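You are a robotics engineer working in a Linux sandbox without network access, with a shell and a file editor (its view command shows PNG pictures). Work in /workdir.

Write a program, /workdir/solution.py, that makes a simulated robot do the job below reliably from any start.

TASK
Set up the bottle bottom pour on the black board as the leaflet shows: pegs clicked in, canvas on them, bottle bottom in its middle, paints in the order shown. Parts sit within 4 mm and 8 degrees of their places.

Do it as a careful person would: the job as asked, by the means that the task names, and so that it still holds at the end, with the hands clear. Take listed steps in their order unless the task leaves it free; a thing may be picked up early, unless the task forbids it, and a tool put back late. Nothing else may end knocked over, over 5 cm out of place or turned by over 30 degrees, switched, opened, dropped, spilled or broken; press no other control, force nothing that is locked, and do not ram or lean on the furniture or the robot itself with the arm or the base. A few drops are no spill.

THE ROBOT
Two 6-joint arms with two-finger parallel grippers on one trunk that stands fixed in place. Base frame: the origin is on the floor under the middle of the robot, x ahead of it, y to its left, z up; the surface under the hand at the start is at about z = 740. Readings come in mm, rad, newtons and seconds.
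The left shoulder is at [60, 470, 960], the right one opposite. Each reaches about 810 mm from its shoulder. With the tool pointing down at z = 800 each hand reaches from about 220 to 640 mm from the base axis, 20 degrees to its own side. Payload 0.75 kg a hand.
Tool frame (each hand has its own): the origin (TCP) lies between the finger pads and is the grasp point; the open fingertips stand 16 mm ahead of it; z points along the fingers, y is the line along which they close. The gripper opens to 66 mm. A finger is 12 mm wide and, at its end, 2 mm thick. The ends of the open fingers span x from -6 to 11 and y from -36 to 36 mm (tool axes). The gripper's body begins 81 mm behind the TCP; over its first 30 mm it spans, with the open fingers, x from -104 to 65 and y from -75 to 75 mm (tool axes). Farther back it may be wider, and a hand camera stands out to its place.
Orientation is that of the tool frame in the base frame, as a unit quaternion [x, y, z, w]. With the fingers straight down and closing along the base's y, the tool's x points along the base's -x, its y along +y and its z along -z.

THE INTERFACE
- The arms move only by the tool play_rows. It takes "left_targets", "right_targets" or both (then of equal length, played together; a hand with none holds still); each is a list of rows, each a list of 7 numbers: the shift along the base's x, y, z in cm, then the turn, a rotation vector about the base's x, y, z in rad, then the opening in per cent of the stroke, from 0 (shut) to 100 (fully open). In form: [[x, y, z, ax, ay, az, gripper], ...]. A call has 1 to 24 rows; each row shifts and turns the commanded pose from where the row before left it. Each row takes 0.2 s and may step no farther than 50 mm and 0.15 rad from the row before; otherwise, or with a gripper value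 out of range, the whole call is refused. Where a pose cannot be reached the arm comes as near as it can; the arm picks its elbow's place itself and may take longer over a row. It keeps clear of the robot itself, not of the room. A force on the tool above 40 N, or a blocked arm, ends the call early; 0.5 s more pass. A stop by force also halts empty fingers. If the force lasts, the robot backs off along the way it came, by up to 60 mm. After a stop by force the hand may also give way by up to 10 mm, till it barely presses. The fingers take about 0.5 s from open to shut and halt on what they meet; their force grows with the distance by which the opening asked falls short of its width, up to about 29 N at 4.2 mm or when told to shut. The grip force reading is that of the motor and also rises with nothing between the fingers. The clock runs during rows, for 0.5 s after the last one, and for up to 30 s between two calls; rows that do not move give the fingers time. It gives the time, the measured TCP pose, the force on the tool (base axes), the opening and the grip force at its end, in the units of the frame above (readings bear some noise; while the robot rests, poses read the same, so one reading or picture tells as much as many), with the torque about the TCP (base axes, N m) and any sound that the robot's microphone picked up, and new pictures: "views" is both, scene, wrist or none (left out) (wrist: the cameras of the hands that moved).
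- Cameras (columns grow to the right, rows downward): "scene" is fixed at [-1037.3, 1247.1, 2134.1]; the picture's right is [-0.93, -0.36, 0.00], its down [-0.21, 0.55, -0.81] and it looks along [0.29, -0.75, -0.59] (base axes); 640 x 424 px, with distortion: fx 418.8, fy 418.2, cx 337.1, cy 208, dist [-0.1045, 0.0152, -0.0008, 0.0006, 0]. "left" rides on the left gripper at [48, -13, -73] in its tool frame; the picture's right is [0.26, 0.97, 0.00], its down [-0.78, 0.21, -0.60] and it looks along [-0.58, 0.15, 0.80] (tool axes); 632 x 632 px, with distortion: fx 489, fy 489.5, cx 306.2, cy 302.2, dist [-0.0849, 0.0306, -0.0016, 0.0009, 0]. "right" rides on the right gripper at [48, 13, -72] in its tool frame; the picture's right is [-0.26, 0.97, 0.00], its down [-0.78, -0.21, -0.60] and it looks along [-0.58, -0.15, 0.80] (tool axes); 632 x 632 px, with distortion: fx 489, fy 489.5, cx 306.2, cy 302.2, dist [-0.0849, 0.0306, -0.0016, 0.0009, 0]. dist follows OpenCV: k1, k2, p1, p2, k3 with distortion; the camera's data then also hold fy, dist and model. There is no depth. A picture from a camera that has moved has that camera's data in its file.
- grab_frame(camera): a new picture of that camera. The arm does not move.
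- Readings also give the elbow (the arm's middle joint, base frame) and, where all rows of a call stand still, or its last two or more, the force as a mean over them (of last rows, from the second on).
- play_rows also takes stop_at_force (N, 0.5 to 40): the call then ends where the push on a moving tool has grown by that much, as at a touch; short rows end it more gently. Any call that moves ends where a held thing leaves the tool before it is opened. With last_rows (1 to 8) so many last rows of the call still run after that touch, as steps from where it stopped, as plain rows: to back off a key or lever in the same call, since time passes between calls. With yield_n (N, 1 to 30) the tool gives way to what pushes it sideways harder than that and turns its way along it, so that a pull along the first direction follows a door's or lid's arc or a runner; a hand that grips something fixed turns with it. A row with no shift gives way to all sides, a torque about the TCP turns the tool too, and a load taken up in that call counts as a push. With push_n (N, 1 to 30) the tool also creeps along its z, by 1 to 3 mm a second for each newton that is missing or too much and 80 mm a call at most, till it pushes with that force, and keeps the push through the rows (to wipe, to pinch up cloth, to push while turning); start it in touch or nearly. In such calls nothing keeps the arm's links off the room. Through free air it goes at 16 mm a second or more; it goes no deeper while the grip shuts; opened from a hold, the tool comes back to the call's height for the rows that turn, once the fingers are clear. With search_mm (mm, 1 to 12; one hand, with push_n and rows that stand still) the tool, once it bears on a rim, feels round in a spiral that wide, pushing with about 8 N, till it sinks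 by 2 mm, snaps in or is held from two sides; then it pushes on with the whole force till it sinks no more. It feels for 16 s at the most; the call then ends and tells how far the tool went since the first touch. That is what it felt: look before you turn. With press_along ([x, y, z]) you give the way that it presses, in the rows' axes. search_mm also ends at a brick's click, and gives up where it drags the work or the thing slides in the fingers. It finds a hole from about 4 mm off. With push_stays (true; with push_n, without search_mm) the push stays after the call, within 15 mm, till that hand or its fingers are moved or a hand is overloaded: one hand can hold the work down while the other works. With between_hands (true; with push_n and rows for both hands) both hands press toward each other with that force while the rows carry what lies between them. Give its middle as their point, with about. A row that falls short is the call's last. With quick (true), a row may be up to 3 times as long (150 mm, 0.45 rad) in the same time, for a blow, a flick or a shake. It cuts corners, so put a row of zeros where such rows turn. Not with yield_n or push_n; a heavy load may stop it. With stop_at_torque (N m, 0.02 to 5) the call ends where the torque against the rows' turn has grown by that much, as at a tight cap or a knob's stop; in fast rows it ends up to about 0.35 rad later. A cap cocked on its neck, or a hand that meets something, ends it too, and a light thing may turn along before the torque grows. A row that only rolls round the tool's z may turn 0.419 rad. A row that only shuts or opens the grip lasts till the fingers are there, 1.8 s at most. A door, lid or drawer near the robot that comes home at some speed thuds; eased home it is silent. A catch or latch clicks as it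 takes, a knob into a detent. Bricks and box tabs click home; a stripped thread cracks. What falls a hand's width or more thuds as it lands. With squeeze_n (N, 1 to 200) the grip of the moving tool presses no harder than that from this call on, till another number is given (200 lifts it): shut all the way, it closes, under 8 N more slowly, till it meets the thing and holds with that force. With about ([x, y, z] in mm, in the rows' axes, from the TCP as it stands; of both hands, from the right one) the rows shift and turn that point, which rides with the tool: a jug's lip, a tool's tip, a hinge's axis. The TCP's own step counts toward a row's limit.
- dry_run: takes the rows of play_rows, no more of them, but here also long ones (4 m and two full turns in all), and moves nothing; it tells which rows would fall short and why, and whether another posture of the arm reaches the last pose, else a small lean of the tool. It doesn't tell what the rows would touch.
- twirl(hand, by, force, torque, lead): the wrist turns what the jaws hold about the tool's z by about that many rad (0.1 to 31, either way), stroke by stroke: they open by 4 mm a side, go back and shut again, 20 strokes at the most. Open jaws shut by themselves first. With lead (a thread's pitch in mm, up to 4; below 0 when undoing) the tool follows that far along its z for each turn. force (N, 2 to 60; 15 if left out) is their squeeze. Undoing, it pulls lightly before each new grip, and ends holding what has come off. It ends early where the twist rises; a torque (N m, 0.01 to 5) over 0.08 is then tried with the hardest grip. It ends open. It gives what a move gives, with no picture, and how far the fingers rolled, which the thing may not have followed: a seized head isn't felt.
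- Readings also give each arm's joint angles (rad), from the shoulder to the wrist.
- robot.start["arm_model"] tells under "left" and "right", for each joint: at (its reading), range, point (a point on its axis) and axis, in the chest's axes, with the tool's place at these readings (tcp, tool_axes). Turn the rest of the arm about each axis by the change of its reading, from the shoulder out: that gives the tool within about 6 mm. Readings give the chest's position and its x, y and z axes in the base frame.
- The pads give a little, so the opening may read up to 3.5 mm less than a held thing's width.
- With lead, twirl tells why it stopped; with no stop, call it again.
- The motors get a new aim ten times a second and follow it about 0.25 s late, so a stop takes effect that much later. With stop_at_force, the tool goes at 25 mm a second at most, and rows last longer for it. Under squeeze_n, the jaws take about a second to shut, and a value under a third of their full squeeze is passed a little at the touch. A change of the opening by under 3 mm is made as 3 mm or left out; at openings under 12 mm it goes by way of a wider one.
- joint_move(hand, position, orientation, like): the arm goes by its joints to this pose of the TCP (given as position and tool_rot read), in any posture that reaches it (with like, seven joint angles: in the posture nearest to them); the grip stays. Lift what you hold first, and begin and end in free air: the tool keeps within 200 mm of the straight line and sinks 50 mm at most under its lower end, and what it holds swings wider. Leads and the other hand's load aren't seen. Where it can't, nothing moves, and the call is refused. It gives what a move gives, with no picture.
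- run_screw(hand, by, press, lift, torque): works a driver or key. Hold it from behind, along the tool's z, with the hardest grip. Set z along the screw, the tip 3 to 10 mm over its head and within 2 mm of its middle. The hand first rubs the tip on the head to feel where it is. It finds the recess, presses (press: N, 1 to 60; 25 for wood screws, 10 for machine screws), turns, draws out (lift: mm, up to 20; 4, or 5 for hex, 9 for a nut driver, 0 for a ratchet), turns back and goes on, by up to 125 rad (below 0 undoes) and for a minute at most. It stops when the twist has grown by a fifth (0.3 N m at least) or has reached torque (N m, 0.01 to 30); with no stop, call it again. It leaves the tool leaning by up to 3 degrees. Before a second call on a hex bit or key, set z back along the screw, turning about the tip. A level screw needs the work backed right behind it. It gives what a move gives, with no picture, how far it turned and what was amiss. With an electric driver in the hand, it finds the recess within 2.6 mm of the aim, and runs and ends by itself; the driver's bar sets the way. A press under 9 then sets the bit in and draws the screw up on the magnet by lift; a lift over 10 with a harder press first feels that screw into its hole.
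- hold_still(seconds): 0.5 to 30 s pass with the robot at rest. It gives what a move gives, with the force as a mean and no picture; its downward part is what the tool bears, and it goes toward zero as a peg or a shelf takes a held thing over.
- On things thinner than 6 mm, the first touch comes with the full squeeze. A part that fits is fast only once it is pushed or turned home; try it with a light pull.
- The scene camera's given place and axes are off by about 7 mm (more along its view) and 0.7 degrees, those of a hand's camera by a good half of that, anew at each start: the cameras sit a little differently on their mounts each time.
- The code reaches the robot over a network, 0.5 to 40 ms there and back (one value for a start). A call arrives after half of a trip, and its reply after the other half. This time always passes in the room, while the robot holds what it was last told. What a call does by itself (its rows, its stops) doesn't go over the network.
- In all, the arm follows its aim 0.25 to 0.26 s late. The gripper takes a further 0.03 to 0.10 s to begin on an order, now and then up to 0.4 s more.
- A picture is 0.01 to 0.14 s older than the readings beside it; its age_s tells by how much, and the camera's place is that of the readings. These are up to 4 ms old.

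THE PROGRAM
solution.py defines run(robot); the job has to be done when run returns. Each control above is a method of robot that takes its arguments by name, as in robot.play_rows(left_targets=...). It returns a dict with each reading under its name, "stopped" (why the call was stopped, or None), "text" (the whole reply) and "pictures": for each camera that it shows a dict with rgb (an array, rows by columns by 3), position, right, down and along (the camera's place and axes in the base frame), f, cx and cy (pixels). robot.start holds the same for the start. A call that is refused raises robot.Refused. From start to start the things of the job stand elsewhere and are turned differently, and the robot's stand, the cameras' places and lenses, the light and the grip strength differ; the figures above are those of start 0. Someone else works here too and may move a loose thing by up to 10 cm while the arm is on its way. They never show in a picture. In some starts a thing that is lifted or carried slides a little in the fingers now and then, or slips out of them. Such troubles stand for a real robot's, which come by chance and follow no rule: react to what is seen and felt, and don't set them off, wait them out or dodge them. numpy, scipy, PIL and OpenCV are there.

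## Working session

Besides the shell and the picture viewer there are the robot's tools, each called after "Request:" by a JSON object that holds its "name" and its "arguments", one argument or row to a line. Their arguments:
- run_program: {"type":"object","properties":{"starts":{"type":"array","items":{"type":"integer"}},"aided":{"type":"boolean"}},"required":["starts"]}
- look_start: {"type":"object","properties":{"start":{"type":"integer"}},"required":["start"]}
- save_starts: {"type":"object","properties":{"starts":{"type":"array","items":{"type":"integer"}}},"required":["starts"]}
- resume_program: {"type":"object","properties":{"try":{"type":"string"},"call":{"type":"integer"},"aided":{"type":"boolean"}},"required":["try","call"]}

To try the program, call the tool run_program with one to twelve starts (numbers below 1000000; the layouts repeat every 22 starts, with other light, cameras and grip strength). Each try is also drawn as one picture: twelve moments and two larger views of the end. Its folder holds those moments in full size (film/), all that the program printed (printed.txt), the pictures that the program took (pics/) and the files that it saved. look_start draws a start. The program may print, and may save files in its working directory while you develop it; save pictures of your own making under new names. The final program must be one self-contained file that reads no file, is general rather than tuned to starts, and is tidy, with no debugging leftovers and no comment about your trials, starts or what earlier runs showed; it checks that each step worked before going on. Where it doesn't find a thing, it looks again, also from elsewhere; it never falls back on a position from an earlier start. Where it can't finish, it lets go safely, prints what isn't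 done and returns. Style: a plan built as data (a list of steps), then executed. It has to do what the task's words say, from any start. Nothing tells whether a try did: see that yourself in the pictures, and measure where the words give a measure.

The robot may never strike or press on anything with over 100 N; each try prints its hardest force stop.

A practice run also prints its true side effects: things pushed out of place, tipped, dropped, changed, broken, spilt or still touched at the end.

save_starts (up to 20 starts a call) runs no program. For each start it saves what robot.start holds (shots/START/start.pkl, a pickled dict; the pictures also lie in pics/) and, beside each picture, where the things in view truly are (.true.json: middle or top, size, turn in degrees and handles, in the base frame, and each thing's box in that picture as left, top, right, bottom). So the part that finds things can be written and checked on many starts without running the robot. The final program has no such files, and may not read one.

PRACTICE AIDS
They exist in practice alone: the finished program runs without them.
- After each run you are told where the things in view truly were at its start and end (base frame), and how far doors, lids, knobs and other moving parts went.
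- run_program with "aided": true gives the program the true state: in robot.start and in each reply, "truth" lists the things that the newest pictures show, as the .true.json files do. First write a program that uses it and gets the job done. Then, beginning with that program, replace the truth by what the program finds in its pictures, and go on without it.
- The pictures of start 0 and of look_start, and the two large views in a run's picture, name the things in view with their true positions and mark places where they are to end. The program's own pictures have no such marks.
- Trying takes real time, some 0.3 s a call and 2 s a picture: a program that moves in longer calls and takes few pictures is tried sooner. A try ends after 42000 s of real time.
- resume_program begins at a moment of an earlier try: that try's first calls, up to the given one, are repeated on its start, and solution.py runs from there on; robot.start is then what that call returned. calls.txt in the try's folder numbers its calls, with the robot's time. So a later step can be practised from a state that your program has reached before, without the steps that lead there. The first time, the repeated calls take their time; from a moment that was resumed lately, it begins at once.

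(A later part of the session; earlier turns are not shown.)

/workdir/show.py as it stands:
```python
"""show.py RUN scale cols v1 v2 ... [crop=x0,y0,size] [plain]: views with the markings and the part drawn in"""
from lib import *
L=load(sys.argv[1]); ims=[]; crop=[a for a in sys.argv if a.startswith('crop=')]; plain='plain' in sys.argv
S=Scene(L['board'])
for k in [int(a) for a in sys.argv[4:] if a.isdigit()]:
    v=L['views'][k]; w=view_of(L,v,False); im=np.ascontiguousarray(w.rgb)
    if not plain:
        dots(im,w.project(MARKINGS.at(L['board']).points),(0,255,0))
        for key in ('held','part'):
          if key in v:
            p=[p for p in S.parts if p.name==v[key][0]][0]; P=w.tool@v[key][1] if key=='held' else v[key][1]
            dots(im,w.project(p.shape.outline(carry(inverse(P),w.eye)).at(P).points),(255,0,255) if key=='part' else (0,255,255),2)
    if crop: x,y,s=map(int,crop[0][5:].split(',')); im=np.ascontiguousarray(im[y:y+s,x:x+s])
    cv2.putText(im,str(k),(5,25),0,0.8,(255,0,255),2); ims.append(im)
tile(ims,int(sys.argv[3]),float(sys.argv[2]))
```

```bash
cd /workdir && for s in 45 46; do echo "### $s"; head -11 runs/032_start$s/dev.txt | grep peg; grep -A22 "checkpoint peg 2" runs/032_start$s/dev.txt | cut -c1-110 | grep -v nowhere; done
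```

```text
### 45
peg 1 [493.4 279.3 758.9] 89.0
peg 2 [516.  434.2 749.7] 88.0
peg 3 [494.5 217.2 758.9] 89.0
peg 4 [385.4 294.3 750.3] 82.0
== checkpoint peg 2 call 313
 plan peg 3 left g19 tilt 16 cost 0.1 -> left g19 tilt 15 cost 0.0 [300.   0. 750.]
  v62 confirm  [-0.0 -0.6 -0.2 | -2.2 1.1 -0.2] 45/45
  v63 confirm  [-0.1 0.1 -0.8 | 0.3 -0.1 -0.1] 45/45
  #331 approach err [-1.1 1.5 -0.8 | 0.2 0.1 0.4]
  v64 confirm  [0.2 -0.3 -0.8 | 0.5 -0.3 -0.1] 41/44
  #333 shut gap 17.2
  v65 in hand [0.1 -0.4 0.6 | -0.1 0.1 -0.2] 26/26 (slid 26/26) gap 17.2
  v66 in hand [0.1 -0.1 0.1 | 0.0 -0.2 0.1] 24/26 (slid 24/26) gap 17.2
  v67 in hand [0.0 0.0 0.3 | 0.0 0.2 0.1] 25/26 (slid 25/26) gap 17.2
  v67 board [-0.5 0.3 0.0 | 0.0 0.0 -0.0] 42/65
   #346 None heard: thud, thud
  v68 confirm FAIL [0.0 0.0 0.0 | 0.0 0.0 0.0] 0/95
!! the peg 3 is not where it was thought to be
### 46
peg 1 [526.7 135.5 749.7] 88.0
peg 2 [296.6 249.  758.8] 88.0
peg 3 [355.1 258.1 758.8] 88.0
peg 4 [442.5 364.3 758.9] 88.0
== checkpoint peg 2 call 366
 plan peg 3 left g35 tilt 2 cost 0.5 -> left g35 tilt 0 cost 0.6 [372.   0. 770.]
  v69 confirm FAIL [0.0 0.0 0.0 | 0.0 -0.0 0.0] 0/48
!! the peg 3 is not where it was thought to be
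END 120.379971734
```

```bash
cd /workdir && python show.py 032_start46 0.6 4 69 70 71 72 73 74 75 76; cp v/a.png v/b.png; python show.py 032_start45 0.6 4 66 67 68 69
```

```text
(no output)
```

View /workdir/v/b.png

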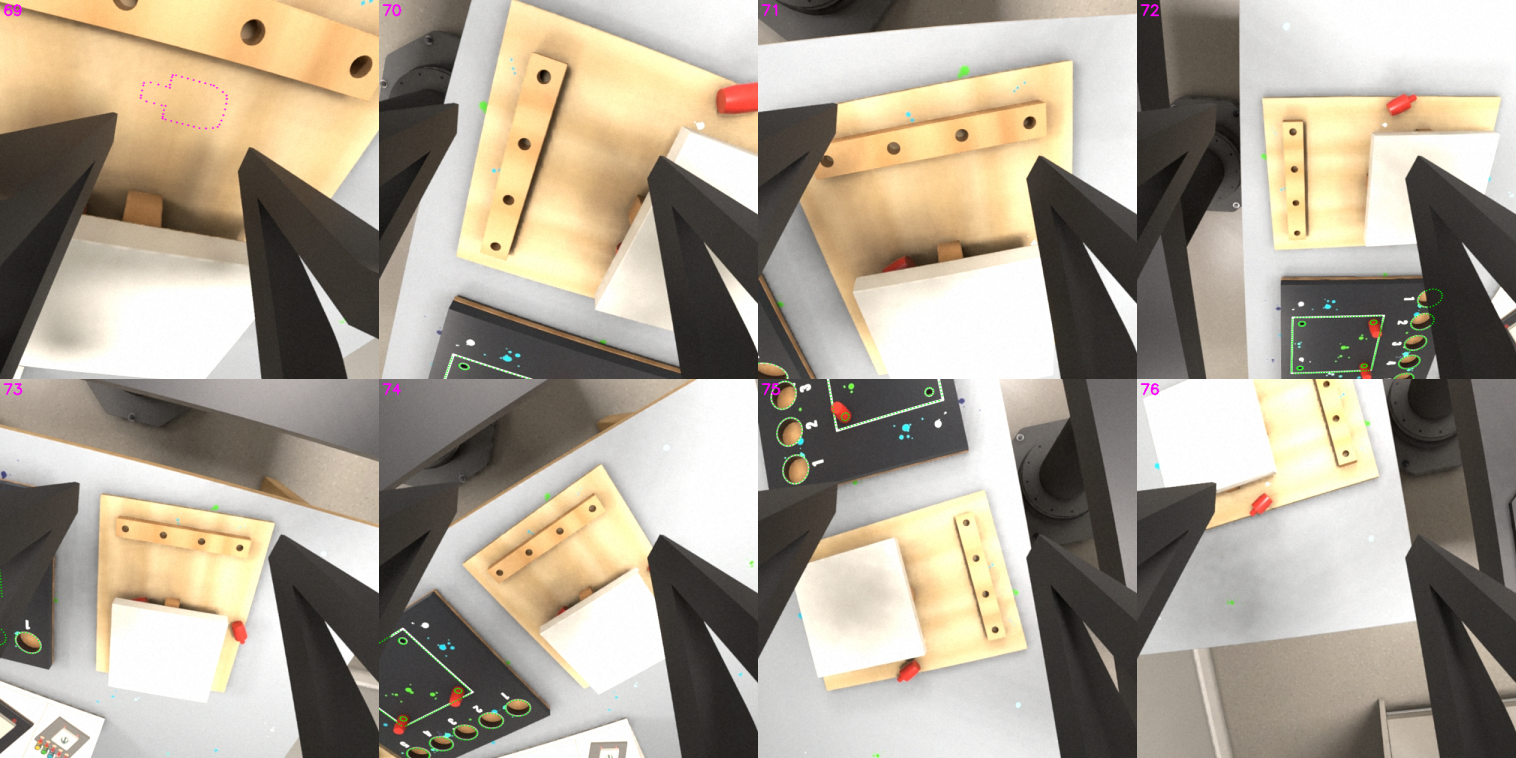

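View /workdir/v/a.png

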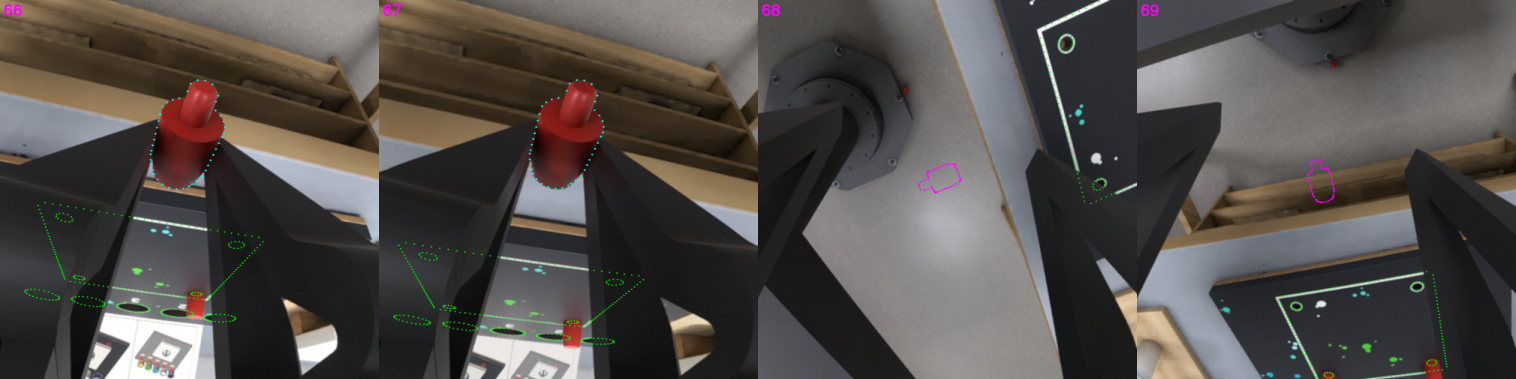

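```bash
cd /workdir && wc -l p/*.py d/*.py && cat build.sh
```

```text
   123 p/10_geometry.py
   103 p/20_body.py
   235 p/30_view.py
    51 p/40_board.py
   255 p/42_shapes.py
   248 p/50_arm.py
    57 p/60_calibrate.py
   390 p/70_parts.py
   176 p/80_lookout.py
   238 p/85_worker.py
    16 p/90_run.py
    22 d/bigcal.py
     8 d/body.py
     8 d/e1.py
    15 d/e2.py
    30 d/full.py
    46 d/log.py
     7 d/setup.py
    37 d/survey.py
    44 d/trace.py
  2109 total
#!/bin/bash
# build.sh [dev files...]: solution.py = p/*.py + dev files
cd /workdir; cat p/*.py > solution.py; for f in "$@"; do cat d/$f.py >> solution.py; done; python -m py_compile solution.py && wc -l solution.py
```

```bash
cd /workdir && cat p/10_geometry.py p/20_body.py p/30_view.py
```

```text
"""Sets up the bottle bottom pour: pegs, canvas, bottle bottom and paints on the black board.

The arms first calibrate themselves on the markings of the board. Every part is then found by
fitting its outline to pictures of the hand cameras, brought to its place and looked at again.
Lengths are in mm, angles in rad; a pose is a 4 x 4 matrix in the calibrated base frame.
"""
import copy
import itertools
import math
from dataclasses import dataclass, field

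import cv2
import numpy as np
from scipy.optimize import least_squares
from scipy.spatial.transform import Rotation


class Trouble(Exception):
    """Something did not go as planned; the step looks again and has another go."""


# ------------------------------------------------------------------------------ geometry

X, Y, Z = np.eye(3)
rad = np.radians


def turn(axis, angle):
    """Pose turned about axis 0, 1 or 2. An array of angles gives an array of poses."""
    angle = np.asarray(angle, float)
    i, j = (axis + 1) % 3, (axis + 2) % 3
    pose = np.zeros(angle.shape + (4, 4))
    pose[..., axis, axis] = pose[..., 3, 3] = 1
    pose[..., i, i] = pose[..., j, j] = np.cos(angle)
    pose[..., j, i] = np.sin(angle)
    pose[..., i, j] = -np.sin(angle)
    return pose


def shift(x=0.0, y=0.0, z=0.0):
    """Pose shifted by x, y, z. Arrays give an array of poses."""
    offset = np.stack(np.broadcast_arrays(x, y, z), -1)
    pose = np.zeros(offset.shape[:-1] + (4, 4)) + np.eye(4)
    pose[..., :3, 3] = offset
    return pose


def make_pose(rotation, position):
    pose = shift(*position)
    pose[:3, :3] = rotation
    return pose


def twist(vector):
    """Pose from a shift and a rotation vector."""
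    return make_pose(Rotation.from_rotvec(vector[3:]).as_matrix(), vector[:3])


def difference(a, b):
    """Shift and rotation vector, in base axes, that take pose b to pose a."""
    rotation = Rotation.from_matrix(a[:3, :3] @ b[:3, :3].T)
    return np.r_[a[:3, 3] - b[:3, 3], rotation.as_rotvec()]


def displaced(pose, step):
    """The pose shifted and turned about its own origin, in base axes."""
    return make_pose(twist(step)[:3, :3] @ pose[:3, :3], pose[:3, 3] + step[:3])


def inverse(pose):
    return np.linalg.inv(pose)


def carry(pose, points):
    """Points given in the frame of a pose (or of many poses), in the frame outside it."""
    return np.asarray(points, float) @ np.swapaxes(pose[..., :3, :3], -1, -2) + (
        pose[..., None, :3, 3] if pose.ndim > 2 else pose[:3, 3])


def norm(vector):
    return np.linalg.norm(vector, axis=-1)


def unit(vector):
    return vector / np.maximum(norm(vector), 1e-9)[..., None]


def wrap(angle, period=2 * math.pi):
    return (angle + period / 2) % period - period / 2


def heading(vector):
    return math.atan2(vector[1], vector[0])


def lean(pose):
    """Angle between the z axis of a pose and the vertical."""
    return math.acos(np.clip(pose[2, 2], -1, 1))


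def on_level(pose, z):
    """The pose, set upright at a height."""
    return shift(*pose[:2, 3], z) @ turn(2, heading(pose[:, 0]))


def grid(*axes):
    """All combinations of the values on the axes, as one flat array per axis."""
    return [axis.ravel() for axis in np.meshgrid(*axes, indexing='ij')]


def circle(radius, count, z=0.0):
    angles = np.arange(count) * 2 * math.pi / count
    return np.stack([radius * np.cos(angles), radius * np.sin(angles), np.full(count, z)], 1)


DOWNWARD = turn(1, math.pi)


def pointing(azimuth, tilt, roll=0.0):
    """Orientation with z down, tilted toward an azimuth and then rolled about z."""
    return turn(2, azimuth) @ turn(1, -np.asarray(tilt)) @ DOWNWARD @ turn(2, roll)


# ------------------------------------------------------------------------------ the robot's body

SHOULDERS = {'left': (60, 470, 960), 'right': (60, -470, 960)}
SIDES = {'left': 1, 'right': -1}
JOINT_SLOTS = [0, 1, 3, 4, 5, 6]
JOINT_SIGNS = {'left': np.array([-1, 1, 1, -1, 1, -1]), 'right': np.ones(6)}
JOINT_RANGES = np.array([[-3.054, -1.815, 0.035, -3.054, -1.832, -3.054],
                         [3.054, 1.221, 3.106, 3.054, 2.199, 3.054]])
JOINT_AXES = [2, 1, 1, 2, 1, 2]
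ELBOW_OFFSET, LINK, HAND = 60.0, 300.0, 199.7
STROKE = 66.0
FINGERTIP = 16.0


def joint_frames(q):
    """Frames of the six joints and of the tool, seen from the shoulder."""
    links = [shift(), shift(ELBOW_OFFSET, 0, LINK), shift(z=LINK), shift(), shift(), shift(z=HAND)]
    frames, pose = [], np.eye(4)
    for j, (axis, link) in enumerate(zip(JOINT_AXES, links)):
        pose = pose @ turn(axis, q[..., j])
        frames.append(pose)
        pose = pose @ link
    return frames + [pose]


def jacobian(q):
    """How the tool shifts and turns with each joint."""
    *frames, tool = joint_frames(q)
    axes = np.stack([frame[..., :3, axis] for frame, axis in zip(frames, JOINT_AXES)], -2)
    levers = np.stack([(tool - frame)[..., :3, 3] for frame in frames], -2)
    return np.swapaxes(np.concatenate([np.cross(axes, levers), axes], -1), -1, -2)


def joint_angles(tool, bend):
    """Angles for tool poses seen from the shoulder, with the wrist bent to side +1 or -1."""
    wrist = tool[..., :3, 3] - HAND * tool[..., :3, 2]
    upper, kink = math.hypot(ELBOW_OFFSET, LINK), math.atan2(ELBOW_OFFSET, LINK)
    cosine = (norm(wrist) ** 2 - upper ** 2 - LINK ** 2) / (2 * upper * LINK)
    elbow = np.arccos(np.where(abs(cosine) < 1, cosine, np.nan))
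    waist = np.arctan2(wrist[..., 1], wrist[..., 0])
    shoulder = (np.arctan2(norm(wrist[..., :2]), wrist[..., 2]) - kink
                - np.arctan2(LINK * np.sin(elbow), upper + LINK * np.cos(elbow)))
    m = np.swapaxes(turn(2, waist) @ turn(1, shoulder + elbow + kink), -1, -2) @ tool
    return np.stack([waist, shoulder, elbow + kink,
                     np.arctan2(bend * m[..., 1, 2], bend * m[..., 0, 2]),
                     bend * np.arccos(np.clip(m[..., 2, 2], -1, 1)),
                     np.arctan2(bend * m[..., 2, 1], -bend * m[..., 2, 0])], -1)


# Sections of a finger: z, least and greatest x, and y of its two faces beyond half the gap.
FINGER = np.array([[16, -2, 8, 0, 2.5], [8, -5, 10, 0.7, 6], [0, -7.5, 11.5, 1.5, 9],
                   [-10, -11, 13.5, 2.5, 13.5], [-20, -14.5, 15.5, 3, 17.5],
                   [-30, -18, 17.5, 4, 22], [-40, -21, 20, 5, 26], [-54, -25, 25, 5, 32],
                   [-70, -22, 22, 4, 33]])
# The rest of the hand as balls: x, y, z and radius.
PALM = np.array([(x, y, -91, 16) for x in (-9, 9) for y in range(-63, 64, 18)]
                + [(x, y, z, 12) for x, z in ((-94, -106), (-72, -132), (-68, -112), (-88, -122))
                   for y in (-14, 14)]
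                + [(55, y, -82, 13) for y in (-13, 13)]
                + [(34, 0, -92, 14), (-45, 0, -125, 22), (0, 0, -125, 38), (0, 0, -160, 48),
                   (0, 0, -200, 42)], float)


def finger_corners(gap, side):
    return np.array([(x, side * (gap / 2 + y), z) for z, x0, x1, y0, y1 in FINGER
                     for x in (x0, (x0 + x1) / 2, x1) for y in (y0, y1)])


def hand_balls(gap):
    """The hand at a finger gap as balls; far from the tips they are given a little extra room."""
    corners = np.vstack([finger_corners(gap, 1), finger_corners(gap, -1)])
    return np.vstack([np.c_[corners, np.clip((8 - corners[:, 2]) / 20, 0, 3)], PALM])


@dataclass
class Block:
    """An obstacle: a box, or a cylinder about z, centred on a pose."""
    pose: np.ndarray
    half: tuple
    round: bool = False

    def distance(self, points):
        local = abs((points - self.pose[:3, 3]) @ self.pose[:3, :3])
        if self.round:
            outside = [np.hypot(local[..., 0], local[..., 1]) - self.half[0]]
        else:
            outside = [local[..., 0] - self.half[0], local[..., 1] - self.half[1]]
        outside = np.array(outside + [local[..., 2] - self.half[2]])
        return np.sqrt((np.maximum(outside, 0) ** 2).sum(0)) + np.minimum(outside.max(0), 0)


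def clearance(points, radii, blocks):
    """Least distance from each set of balls (sets by balls by 3) to the blocks."""
    least = np.full(len(points), 200.0)
    middles = points.mean(1)
    spreads = (norm(points - middles[:, None]) + radii).max(1)
    for block in blocks:
        near = block.distance(middles) - spreads < least
        if near.any():
            least[near] = np.minimum(least[near], (block.distance(points[near]) - radii).min(1))
    return least


# ------------------------------------------------------------------------------ pictures

def nominal_mount(hand):
    """Pose of a hand's camera (x right, y down, z ahead) in the tool frame, as designed."""
    side = SIDES[hand]
    return (shift(48.2, -12.7 * side, -72) @ turn(2, rad(165.15) * side) @ turn(1, rad(36.64))
            @ turn(2, rad(-90)))


def sample(image, pixels):
    """Values of a float image at pixel places; NaN outside of it."""
    flat = np.nan_to_num(pixels, nan=-9).reshape(-1, 2).astype(np.float32)
    padded = np.vstack([flat, np.zeros((-len(flat) % 1024 or 1024, 2), np.float32)])
    values = cv2.remap(image, padded.reshape(-1, 1024, 2), None, cv2.INTER_LINEAR,
                       borderMode=cv2.BORDER_CONSTANT, borderValue=(np.nan,) * 4)
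    tail = image.shape[2:]
    return values.reshape(-1, *tail)[:len(flat)].reshape(pixels.shape[:-1] + tail)


class View:
    """A picture of a hand camera with the pose that it was taken from."""

    def __init__(self, picture, tool, mount, gap):
        self.rgb = np.asarray(picture['rgb'], np.uint8)
        self.lens = np.array([[picture['f'], 0, picture['cx']],
                              [0, picture.get('fy', picture['f']), picture['cy']], [0, 0, 1]])
        self.distortion = np.array(picture.get('dist', np.zeros(5)), float)
        self.tool, self.pose, self.gap = tool, tool @ mount, gap
        self.layers = {}
        hidden = np.zeros(self.rgb.shape[:2], np.uint8)
        for side in (1, -1):
            corners = self.project(carry(tool, finger_corners(gap, side)[:48]), clip=False)
            cv2.fillConvexPoly(hidden, cv2.convexHull(corners.round().astype(np.int32)), 1)
        self.fingers = cv2.dilate(hidden, np.ones((7, 7), np.uint8)) > 0

    @property
    def eye(self):
        return self.pose[:3, 3]

    def from_tool(self):
        """The same view, placed in the tool's frame."""
        view = copy.copy(self)
        view.tool, view.pose = np.eye(4), inverse(self.tool) @ self.pose
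        return view

    def project(self, points, clip=True):
        """Pixel places of points; NaN for those far outside the field of view."""
        local = (np.asarray(points, float) - self.eye) @ self.pose[:3, :3]
        depth = np.maximum(local[..., 2], 1e-3)
        x, y = local[..., 0] / depth, local[..., 1] / depth
        k1, k2, p1, p2 = self.distortion[:4]
        square = np.minimum(x * x + y * y, 1.4)
        radial = 1 + k1 * square + k2 * square ** 2
        bent = np.stack([x * radial + 2 * p1 * x * y + p2 * (square + 2 * x * x),
                         y * radial + p1 * (square + 2 * y * y) + 2 * p2 * x * y], -1)
        pixels = bent * self.lens[[0, 1], [0, 1]] + self.lens[:2, 2]
        return np.where((square < 1.4)[..., None], pixels, np.nan) if clip else pixels

    def rays(self, pixels):
        flat = np.asarray(pixels, float).reshape(-1, 1, 2)
        ideal = cv2.undistortPoints(flat, self.lens, self.distortion).reshape(-1, 2)
        return unit(np.c_[ideal, np.ones(len(ideal))]) @ self.pose[:3, :3].T

    def on_level(self, pixels, z):
        """Where the rays through pixels meet the level plane at height z."""
        rays = self.rays(pixels)
        return self.eye + rays * ((z - self.eye[2]) / np.minimum(rays[:, 2:], -1e-3))

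    def layer(self, paint):
        """The float image paint(rgb), with NaN where the fingers hide the scene."""
        if paint not in self.layers:
            image = np.array(paint(self.rgb.astype(np.float32)), np.float32)
            image[self.fingers] = np.nan
            self.layers[paint] = image
        return self.layers[paint]

    def read(self, paint, points):
        return sample(self.layer(paint), self.project(points))


def paleness(rgb):
    return rgb.min(2)


def level_grid(centre, reach, step):
    """Points of a square, level grid: rows run along y, columns along x."""
    ticks = np.arange(-reach, reach + step / 2, step)
    x, y = np.meshgrid(ticks, ticks)
    return np.stack([x, y, 0 * x], -1) + centre


# ------------------------------------------------------------------------------ fitting outlines

@dataclass
class Outline:
    """Points on the contours of a thing, in its frame, with the directions across them.

    A width above 0 marks a bright line of that width; 0 an edge with the thing on the inner side.
    """
    points: np.ndarray
    across: np.ndarray
    along: np.ndarray
    width: np.ndarray

    def __add__(self, other):
        return Outline(*(np.concatenate(pair) for pair in zip(vars(self).values(),
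                                                              vars(other).values())))

    def __getitem__(self, index):
        return Outline(*(part[index] for part in vars(self).values()))

    def at(self, pose):
        rotation = pose[:3, :3].T
        return Outline(carry(pose, self.points), self.across @ rotation, self.along @ rotation,
                       self.width)


def ring(radius, count, z=0.0, width=0.0):
    outward = circle(1, count)
    return Outline(circle(radius, count, z), outward, np.cross(Z, outward), np.full(count, width))


def rectangle(half_x, half_y, count, width=0.0):
    spread = np.linspace(-0.93, 0.93, count)[:, None]
    sides = []
    for outward, along, out, half in ((X, Y, half_x, half_y), (Y, X, half_y, half_x)):
        for sign in (1, -1):
            sides.append(Outline(sign * out * outward + spread * half * along,
                                 np.tile(sign * outward, (count, 1)), np.tile(along, (count, 1)),
                                 np.full(count, width)))
    return sum(sides[1:], sides[0])


def image_normals(view, outline):
    """Pixels of an outline, its outward normals in the picture, and pixels per mm across it."""
    pixels = view.project(outline.points)
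    normals = unit(view.project(outline.points + 0.1 * outline.along) - pixels)[:, ::-1] * [1, -1]
    scale = ((view.project(outline.points + 0.1 * outline.across) - pixels) * normals).sum(1) * 10
    return pixels, normals * np.where(scale < 0, -1, 1)[:, None], abs(scale)


def snap(view, outline, paint, span, contrast):
    """Seeks each point of an outline across it, up to span mm away, in a layer of the view.

    Returns the indices of the points found, their pixels, the normals there, and how many of the
    points were in sight.
    """
    pixels, normals, scale = image_normals(view, outline)
    reach = np.clip(span * view.lens[0, 0] / norm(outline.points - view.eye), 2.0, 45.0)
    flank = np.clip(np.nan_to_num(outline.width * scale) / 2 + 2, 2, 10)
    edge = outline.width == 0
    flank = np.round(np.where(edge, 1.5, flank) * 2).astype(int)
    half, pad = int(2 * reach.max()) + 3, flank.max()
    steps = np.arange(-half - pad, half + pad + 1) / 2
    profiles = sample(view.layer(paint), pixels[:, None] + steps[:, None] * normals[:, None])
    rows, columns = np.arange(len(pixels))[:, None], np.arange(pad, pad + 2 * half + 1)
    inner = profiles[rows, columns - flank[:, None]]
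    outer = profiles[rows, columns + flank[:, None]]
    if profiles.ndim == 3:
        response = norm(inner - outer)
    else:
        response = np.where(edge[:, None], inner - outer,
                            profiles[rows, columns] - np.maximum(inner, outer))
    offsets = steps[columns]
    in_sight = np.isfinite(response[:, half])
    response = np.nan_to_num(response)
    weighted = response * np.clip(1 - 0.6 * (offsets / reach[:, None]) ** 2, 0, None)
    best = np.where(abs(offsets) <= reach[:, None], weighted, 0).argmax(1)
    peak = response[rows[:, 0], best]
    around = abs(np.arange(len(offsets)) - best[:, None]) <= flank[:, None] + 1
    weights = np.clip(response - peak[:, None] / 2, 0, None) * around
    found = np.flatnonzero(in_sight & (peak > contrast))
    shifts = (weights[found] @ offsets) / weights[found].sum(1)
    return found, pixels[found] + shifts[:, None] * normals[found], normals[found], in_sight.sum()


@dataclass
class Fit:
    """The pose that fits best, and how many outline points in sight agree with it."""
    pose: np.ndarray
    hits: int
    in_sight: int
    points: np.ndarray
    spread: np.ndarray

    @property
    def share(self):
        return self.hits / max(self.in_sight, 1)

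    @property
    def score(self):
        return self.hits / (self.in_sight + 15)


def fit_outline(views, outline_for, pose, freedom, spans, paint, contrast, floor=-math.inf):
    """Moves a pose until the outline lies on what the views show.

    outline_for(eye) gives the outline as seen from a place in the thing's frame. freedom holds
    how far the pose may be expected to shift and turn, in base axes. Nothing shows below floor.
    """
    start, freedom = pose, np.array(freedom, float)
    for span in spans:
        matches, in_sight = [], 0
        for view in views:
            outline = outline_for(carry(inverse(pose), view.eye))
            outline = outline[carry(pose, outline.points)[:, 2] > floor]
            if not len(outline.points):
                continue
            found, pixels, normals, count = snap(view, outline.at(pose), paint, span, contrast)
            in_sight += count
            if len(found):
                matches.append((view, outline.points[found], pixels, normals))
        if not matches:
            return Fit(start, 0, in_sight, np.zeros((0, 3)), freedom)
        for _ in range(4):
            rows, misses, tolerances = [], [], []
            for view, points, pixels, normals in matches:
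                points = carry(pose, points)
                here = view.project(points, clip=False)
                slope = np.stack([((view.project(points + 0.1 * axis, clip=False) - here)
                                   * normals).sum(1) * 10 for axis in np.eye(3)], 1)
                rows.append(np.c_[slope, np.cross(points - pose[:3, 3], slope)] * freedom)
                misses.append(((pixels - here) * normals).sum(1))
                tolerances.append(np.maximum(norm(slope) * span / 3, 0.6))
            rows, misses, tolerances = map(np.concatenate, (rows, misses, tolerances))
            weights = 1 / (tolerances ** 2 + misses ** 2)
            information = rows.T @ (rows * weights[:, None]) + np.eye(6)
            pull = rows.T @ (weights * misses) - difference(pose, start) / np.maximum(freedom, 1e-6)
            pose = displaced(pose, np.linalg.solve(information, pull) * freedom)
    agree = abs(misses) < np.maximum(tolerances * 1.5, 1.2)
    points = np.concatenate([match[1] for match in matches])[agree]
    return Fit(pose, int(agree.sum()), int(in_sight), points,
               np.sqrt(np.diag(np.linalg.inv(information))) * freedom)
```

```bash
cd /workdir && cat p/40_board.py p/42_shapes.py
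```

```text
# ------------------------------------------------------------------------------ the black board

TABLE = 740.0
BOARD_TOP, BOARD_HALF = 761.0, 150.0
SQUARE_MIDDLE = np.array([0, -50.0, 0])
HOLES = [SQUARE_MIDDLE + (62 * u, 62 * v, 0) for v in (1, -1) for u in (1, -1)]
SOCKETS = [np.array([58.0 * k, 102, 0]) for k in range(-2, 3)]
MARKINGS = sum([ring(5.7, 12, width=1.5).at(shift(*hole)) for hole in HOLES]
               + [ring(21.1, 24, width=1.5).at(shift(*socket)) for socket in SOCKETS],
               rectangle(78.1, 78.1, 30, width=2.5).at(shift(*SQUARE_MIDDLE)))


def seek_markings(view, guess, yaws):
    """Coarse pose of the board: its white lines are matched in a top view of the picture."""
    step, reach, size = 2.0, 360, 200
    plan = view.read(paleness, level_grid([*guess[:2, 3], BOARD_TOP], reach, step))
    known = np.isfinite(plan)
    lines = cv2.morphologyEx(np.where(known, plan, 255), cv2.MORPH_TOPHAT, np.ones((5, 5)))
    lines = np.clip(lines - 6, 0, 30) * cv2.erode(known.astype(np.uint8), np.ones((5, 5)))
    lines = cv2.GaussianBlur(lines, (0, 0), 1.2)
    lines -= cv2.GaussianBlur(lines, (0, 0), 5)
    best = (-math.inf,)
    for scale, yaw in itertools.product((0.93, 0.965, 1, 1.035, 1.07), yaws):
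        stencil = np.zeros((size, size), np.float32)
        dots = np.round(carry(turn(2, yaw), MARKINGS.points) * scale / step + size / 2).astype(int)
        stencil[dots[:, 1], dots[:, 0]] = 1
        _, score, _, corner = cv2.minMaxLoc(cv2.matchTemplate(lines, stencil, cv2.TM_CCORR))
        best = max(best, (score, scale, yaw, corner))
    _, scale, yaw, corner = best
    seen = np.r_[guess[:2, 3] + (np.array(corner) + size / 2) * step - reach, BOARD_TOP]
    return shift(*(view.eye + (seen - view.eye) / scale)) @ turn(2, yaw)


def fit_markings(views, guess, freedom, spans, covers):
    """Fits the board's pose to those of its markings that no block of covers hides."""
    def uncovered(eye):
        shares = np.linspace(0.005, 0.95, 60)[:, None]
        rays = MARKINGS.points[:, None] * (1 - shares) + eye * shares
        return MARKINGS[clearance(carry(guess, rays), 0, covers) > 2]

    return fit_outline(views, uncovered, guess, freedom, spans, paleness, 12)


def board_as_seen(view, guess, yaw_doubt):
    """The pose at which one view sees the board, free in all six ways, or None."""
    yaws = heading(guess[:, 0]) + np.arange(-yaw_doubt, yaw_doubt + 0.01, rad(2.5))
    fit = fit_markings([view], seek_markings(view, guess, yaws), [30] * 3 + [0.2] * 3,
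                       (7, 5, 3, 1.5, 1.5), [])
    return fit if fit.hits > 110 and fit.share > 0.7 else None


# ------------------------------------------------------------------------------ shapes

class Lathe:
    """A shape turned about z, given by the z and the radius of its profile's corners."""

    def __init__(self, profile, spacing, disc=0.0):
        self.profile = np.array(profile, float)
        self.spacing, self.disc = spacing, disc
        self.bottom, self.top = self.profile[[0, -1], 0]
        self.radius = self.profile[:, 1].max()

    def radius_at(self, z):
        return np.interp(z, *self.profile.T, left=-1, right=-1)

    def block(self, pose):
        return Block(pose, (self.radius, self.radius, self.top), round=True)

    def balls(self):
        """Small balls on the surface: x, y, z and radius."""
        levels = np.union1d(self.profile[:, 0], np.linspace(self.bottom, self.top, 5))
        points = np.vstack([circle(self.radius_at(z), 12, z) for z in levels])
        return np.c_[points, np.zeros(len(points))]

    def outline(self, eye):
        """The silhouette as seen from the eye, and the disc on top where it shows."""
        corners = np.vstack([(self.bottom, 0), self.profile, (self.top, 0)])
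        slopes = np.diff(corners, axis=0)
        parts = [ring(self.disc, 24, self.top)] if self.disc and eye[2] > self.top + 40 else []
        for (z, radius), before, after in zip(self.profile, slopes, slopes[1:]):
            rim = ring(radius, math.ceil(2 * math.pi * radius / self.spacing), z)
            faces = [unit(rise * rim.across - flare * Z) for rise, flare in (before, after)]
            facing = [((eye - rim.points) * face).sum(1) > 0 for face in faces]
            rim.across = unit(faces[0] + faces[1])
            parts.append(rim[facing[0] != facing[1]])
            rise, flare = after
            cosine = (radius + flare * (eye[2] - z) / max(rise, 1e-6)) / max(norm(eye[:2]), 1e-6)
            count = int(rise / self.spacing)
            for sign in (1, -1) if count and abs(cosine) < 1 else ():
                outward = turn(2, heading(eye) + sign * math.acos(cosine))[:3, 0]
                along = rise * Z + flare * outward
                points = z * Z + radius * outward + np.outer(np.arange(count) + 0.5, along) / count
                parts.append(Outline(points, np.tile(outward, (count, 1)),
                                     np.tile(unit(along), (count, 1)), np.zeros(count)))
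        outline = sum(parts[1:], parts[0])
        rays = outline.points + 0.6 * outline.across + np.multiply.outer(
            np.linspace(-1, 1, 31) * 2 * self.top, unit(eye - outline.points))
        covered = (norm(rays[..., :2]) < self.radius_at(rays[..., 2])).any(0)
        return outline[~covered | (outline.points[:, 2] == self.top) & (outline.across[:, 2] == 0)]


class Dome(Lathe):
    """The bottle bottom, which is told by the five dark lines in its grooves."""

    def __init__(self):
        super().__init__([(-12.5, 28.5), (-2, 28), (7, 24), (12.5, 17)], 5)
        out = np.arange(4, 24.1, 2)
        groove = Outline(np.c_[out, 0 * out, 7.3 - out ** 3 / 1200], np.tile(Y, (len(out), 1)),
                         unit(X - np.outer(out ** 2 / 400, Z)), np.full(len(out), 2.5))
        self.star = sum((groove.at(turn(2, rad(72 * k))) for k in range(1, 5)), groove)

    def outline(self, eye):
        facing = (np.cross(self.star.along, self.star.across) * unit(eye - self.star.points)).sum(1)
        return self.star[facing > 0.45]


class Slab:
    """A box, given by half its size. Its outline has the inner edges only if these show."""

    def __init__(self, half, spacing, inner_edges, bevel=0.0):
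        self.half, self.inner_edges = np.array(half, float), inner_edges
        self.bottom, self.top, self.radius = -half[2], half[2], half[0]
        edges = []
        for k, a, b in itertools.product(range(3), (1, -1), (1, -1)):
            along, first, second = np.roll(np.eye(3), -k, 0) * [[1], [a], [b]]
            count = max(int(2 * half[k] / spacing), 8 * inner_edges)
            steps = ((np.arange(count) + 0.5) / max(count, 1) * 2 - 1)[:, None]
            edges.append((Outline((first + second + steps * along) * (self.half - bevel),
                                  np.tile(unit(first + second), (count, 1)),
                                  np.tile(along, (count, 1)), np.zeros(count)),
                          np.tile([first, second], (count, 1, 1))))
        self.edges = sum((edge for edge, _ in edges[1:]), edges[0][0])
        self.faces = np.concatenate([faces for _, faces in edges])

    def block(self, pose):
        return Block(pose, self.half)

    def balls(self):
        return np.c_[self.edges.points, np.zeros(len(self.faces))]

    def outline(self, eye):
        facing = ((eye - self.edges.points)[:, None] * self.faces).sum(2) > 0
        return self.edges[facing.any(1) if self.inner_edges else facing[:, 0] != facing[:, 1]]


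PEG = Lathe([(-17.5, 3.2), (-16.5, 4), (-6.501, 4), (-6.5, 9.5), (11.5, 9.5), (17.5, 7.5)], 2.5)
POT = Lathe([(-26, 17.5), (19.999, 22), (20, 23.5), (26, 23.5)], 5, disc=18)
PLAIN_POT = Lathe(POT.profile, 5)
DOME = Dome()
CANVAS = Slab((75, 75, 8.5), 6, True, bevel=np.array([0.3, 0.3, 0.8]))
TRAY = Slab((150, 110, 4.5), 15, False)


# ------------------------------------------------------------------------------ colours

def tint(strong, weak):
    """A layer that tells how far some colour channels outshine the others, from 0 to 255."""
    def paint(rgb):
        high, low = rgb[..., strong], rgb[..., weak]
        return 255 * (high.min(-1) - low.max(-1)) / (high.max(-1) + 10)
    return paint


def colours(rgb):
    return rgb


def darkness(rgb):
    return -rgb[..., 1]


def brightness(rgb):
    """Paleness in per cent of the picture's median."""
    return 100 * paleness(rgb) / (np.median(paleness(rgb)) + 1)


def whiteness(rgb):
    """How much paler each spot is than its surroundings."""
    pale = np.log(paleness(rgb) + 10)
    around = cv2.medianBlur(cv2.resize(paleness(rgb), None, fx=0.125, fy=0.125).astype(np.uint8), 25)
    return 400 * (pale - np.log(cv2.resize(around, pale.shape[::-1]) + 10.0))


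def red_light(rgb):
    return np.maximum(rgb[..., 0] - 1.15 * rgb[..., 1:].max(-1), 0)


redness, woodenness, blueness = tint([0], [1, 2]), tint([0], [2]), tint([1, 2], [0])
# Each paint with the layer that shows it and the value above which it does.
PAINTS = {'navy': (tint([2], [0, 1]), 65), 'white': (whiteness, 30), 'green': (tint([1], [0, 2]), 40),
          'turquoise': (blueness, 50), 'yellow': (tint([0, 1], [2]), 115)}


# ------------------------------------------------------------------------------ seeking

def vote(views, paint, threshold, points):
    """For each point, the share of the views in which a layer lies above the threshold there."""
    values = np.array([view.read(paint, points) for view in views])
    return (values > threshold).sum(0) / (np.isfinite(values).sum(0) + 1)


def spots(views, paint, threshold, points, count):
    """The points of a grid around which the views agree on a patch of a layer, the best first."""
    votes = cv2.GaussianBlur(vote(views, paint, threshold, points), (0, 0), 2)
    peaks = (votes == cv2.dilate(votes, np.ones((7, 7)))) & (votes > 0.17)
    return points[peaks][np.argsort(-votes[peaks])][:count]


def seek_outline(views, outline_for, poses, offsets, paint, blur, contrast):
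    """Tries each pose at all offsets. Returns the best place for each, the best of them first."""
    results = []
    for pose in poses:
        scores = np.zeros(len(offsets))
        for view in views:
            outline = outline_for(carry(inverse(pose), view.eye)).at(pose)
            _, normals, _ = image_normals(view, outline)
            steps = normals * (blur * view.lens[0, 0] / norm(outline.points - view.eye))[:, None]
            pixels = view.project(outline.points + offsets[:, None])
            inner, outer = (sample(view.layer(paint), pixels + k * steps) for k in (-1, 1))
            if outline.width.any():
                inner, outer = sample(view.layer(paint), pixels), np.maximum(inner, outer)
            change = inner - outer
            response = np.clip(norm(change) if change.ndim == 3 else change, 0, 3 * contrast)
            scores += np.nansum(response - contrast, 1) / max(len(steps), 1)
        results.append((scores.max(), shift(*offsets[scores.argmax()]) @ pose))
    return [pose for _, pose in sorted(results, key=lambda result: -result[0])]


def offsets_within(reach, step, heights=(0,)):
    ticks = np.arange(-reach, reach + step / 2, step)
    return np.stack(grid(ticks, ticks, heights), 1)


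def showing(views, point, count=5):
    """The views that have a point in sight, the nearest first."""
    views = [view for view in views if np.isfinite(view.read(paleness, np.array([point]))[0])]
    return sorted(views, key=lambda view: norm(view.eye - point))[:count]


def best_fit(fits):
    return max(fits, key=lambda fit: fit.score)


def lying(point, tilt, count):
    return shift(*point) @ turn(2, np.arange(count) * 2 * math.pi / count) @ turn(1, tilt)


def scan(views, outline_for, centre, reach, yaws, paint, contrast):
    """The likeliest level poses of a large thing anywhere within reach of a place."""
    tiles = level_grid(centre, max(round(reach / 100 - 0.5), 0) * 100, 100).reshape(-1, 3)
    poses = [shift(*tile) @ turn(2, yaw) for tile in tiles for yaw in yaws]
    poses = seek_outline(views, outline_for, poses, offsets_within(50, 12.5), paint, 9, contrast)
    poses = [pose @ turn(2, rad(more)) for pose in poses[:4] for more in (-4, 0, 4)]
    return seek_outline(views, outline_for, poses, offsets_within(9, 3), paint, 3, contrast)[:4]


def find_trays(views):
    """Poses of the wooden boards that the parts lie on and around."""
    trays = []
    for spot in spots(views, woodenness, 50, level_grid([500, 0, TABLE + TRAY.top], 700, 25), 3):
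        near = showing(views, spot, 7)
        poses = scan(near, TRAY.outline, spot, 150, rad(np.arange(0, 180, 10)), woodenness, 25)
        fit = best_fit(fit_outline(near, TRAY.outline, pose, [6, 6, 0.5, 0, 0, 0.1], (6, 4, 2, 2),
                                   woodenness, 25) for pose in poses)
        wood = vote(near, woodenness, 50, carry(fit.pose, level_grid(TRAY.top * Z, 100, 20))).mean()
        if fit.share > 0.45 and wood > 0.3 and all(norm(fit.pose[:3, 3] - tray[:3, 3]) > 200
                                                   for tray in trays):
            trays.append(fit.pose)
    return trays


# The leaflet's frame lies on the table under the middle of its lower edge, with y toward its back.
# Its last picture shows the finished board from above.
SHEET = turn(0, rad(60)) @ shift(y=155)
PLAN_VIEW, PLAN_SCALE = SHEET @ shift(126.3, -84.8), 0.3433


def plan_outline(eye):
    pale = sum((ring(8, 10).at(shift(*socket * PLAN_SCALE)) for socket in SOCKETS),
               rectangle(26, 26, 8).at(shift(y=-17.8)))
    pale.across = -pale.across
    return (rectangle(51.5, 51.5, 14) + pale).at(PLAN_VIEW)


def find_leaflet(views):
    outline = plan_outline(None)
    poses = scan(views, lambda eye: outline, [700, 0, TABLE], 350, rad(np.arange(-120, -59, 10)),
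                 darkness, 25)
    fit = best_fit(fit_outline(views, lambda eye: outline, pose, [8, 8, 1, 0, 0, 0.1],
                               (5, 3, 2, 1.5), darkness, 25) for pose in poses)
    return fit if fit.share > 0.7 and fit.hits > 90 else None


def paint_order(views, leaflet):
    """The paints as the leaflet shows them in the sockets, or None if the views don't tell."""
    order = []
    for socket in SOCKETS:
        disc = carry(leaflet @ PLAN_VIEW, circle(2.5, 6) + socket * PLAN_SCALE)
        seen = np.concatenate([view.read(colours, disc) for view in views])
        seen = seen[np.isfinite(seen[:, 0])]
        if not len(seen):
            return None
        strength = {paint: layer(np.median(seen, 0)) / threshold
                    for paint, (layer, threshold) in PAINTS.items() if paint != 'white'}
        order.append(max(strength, key=strength.get) if max(strength.values()) > 0.6 else 'white')
    return order if len(set(order)) == len(order) else None
```

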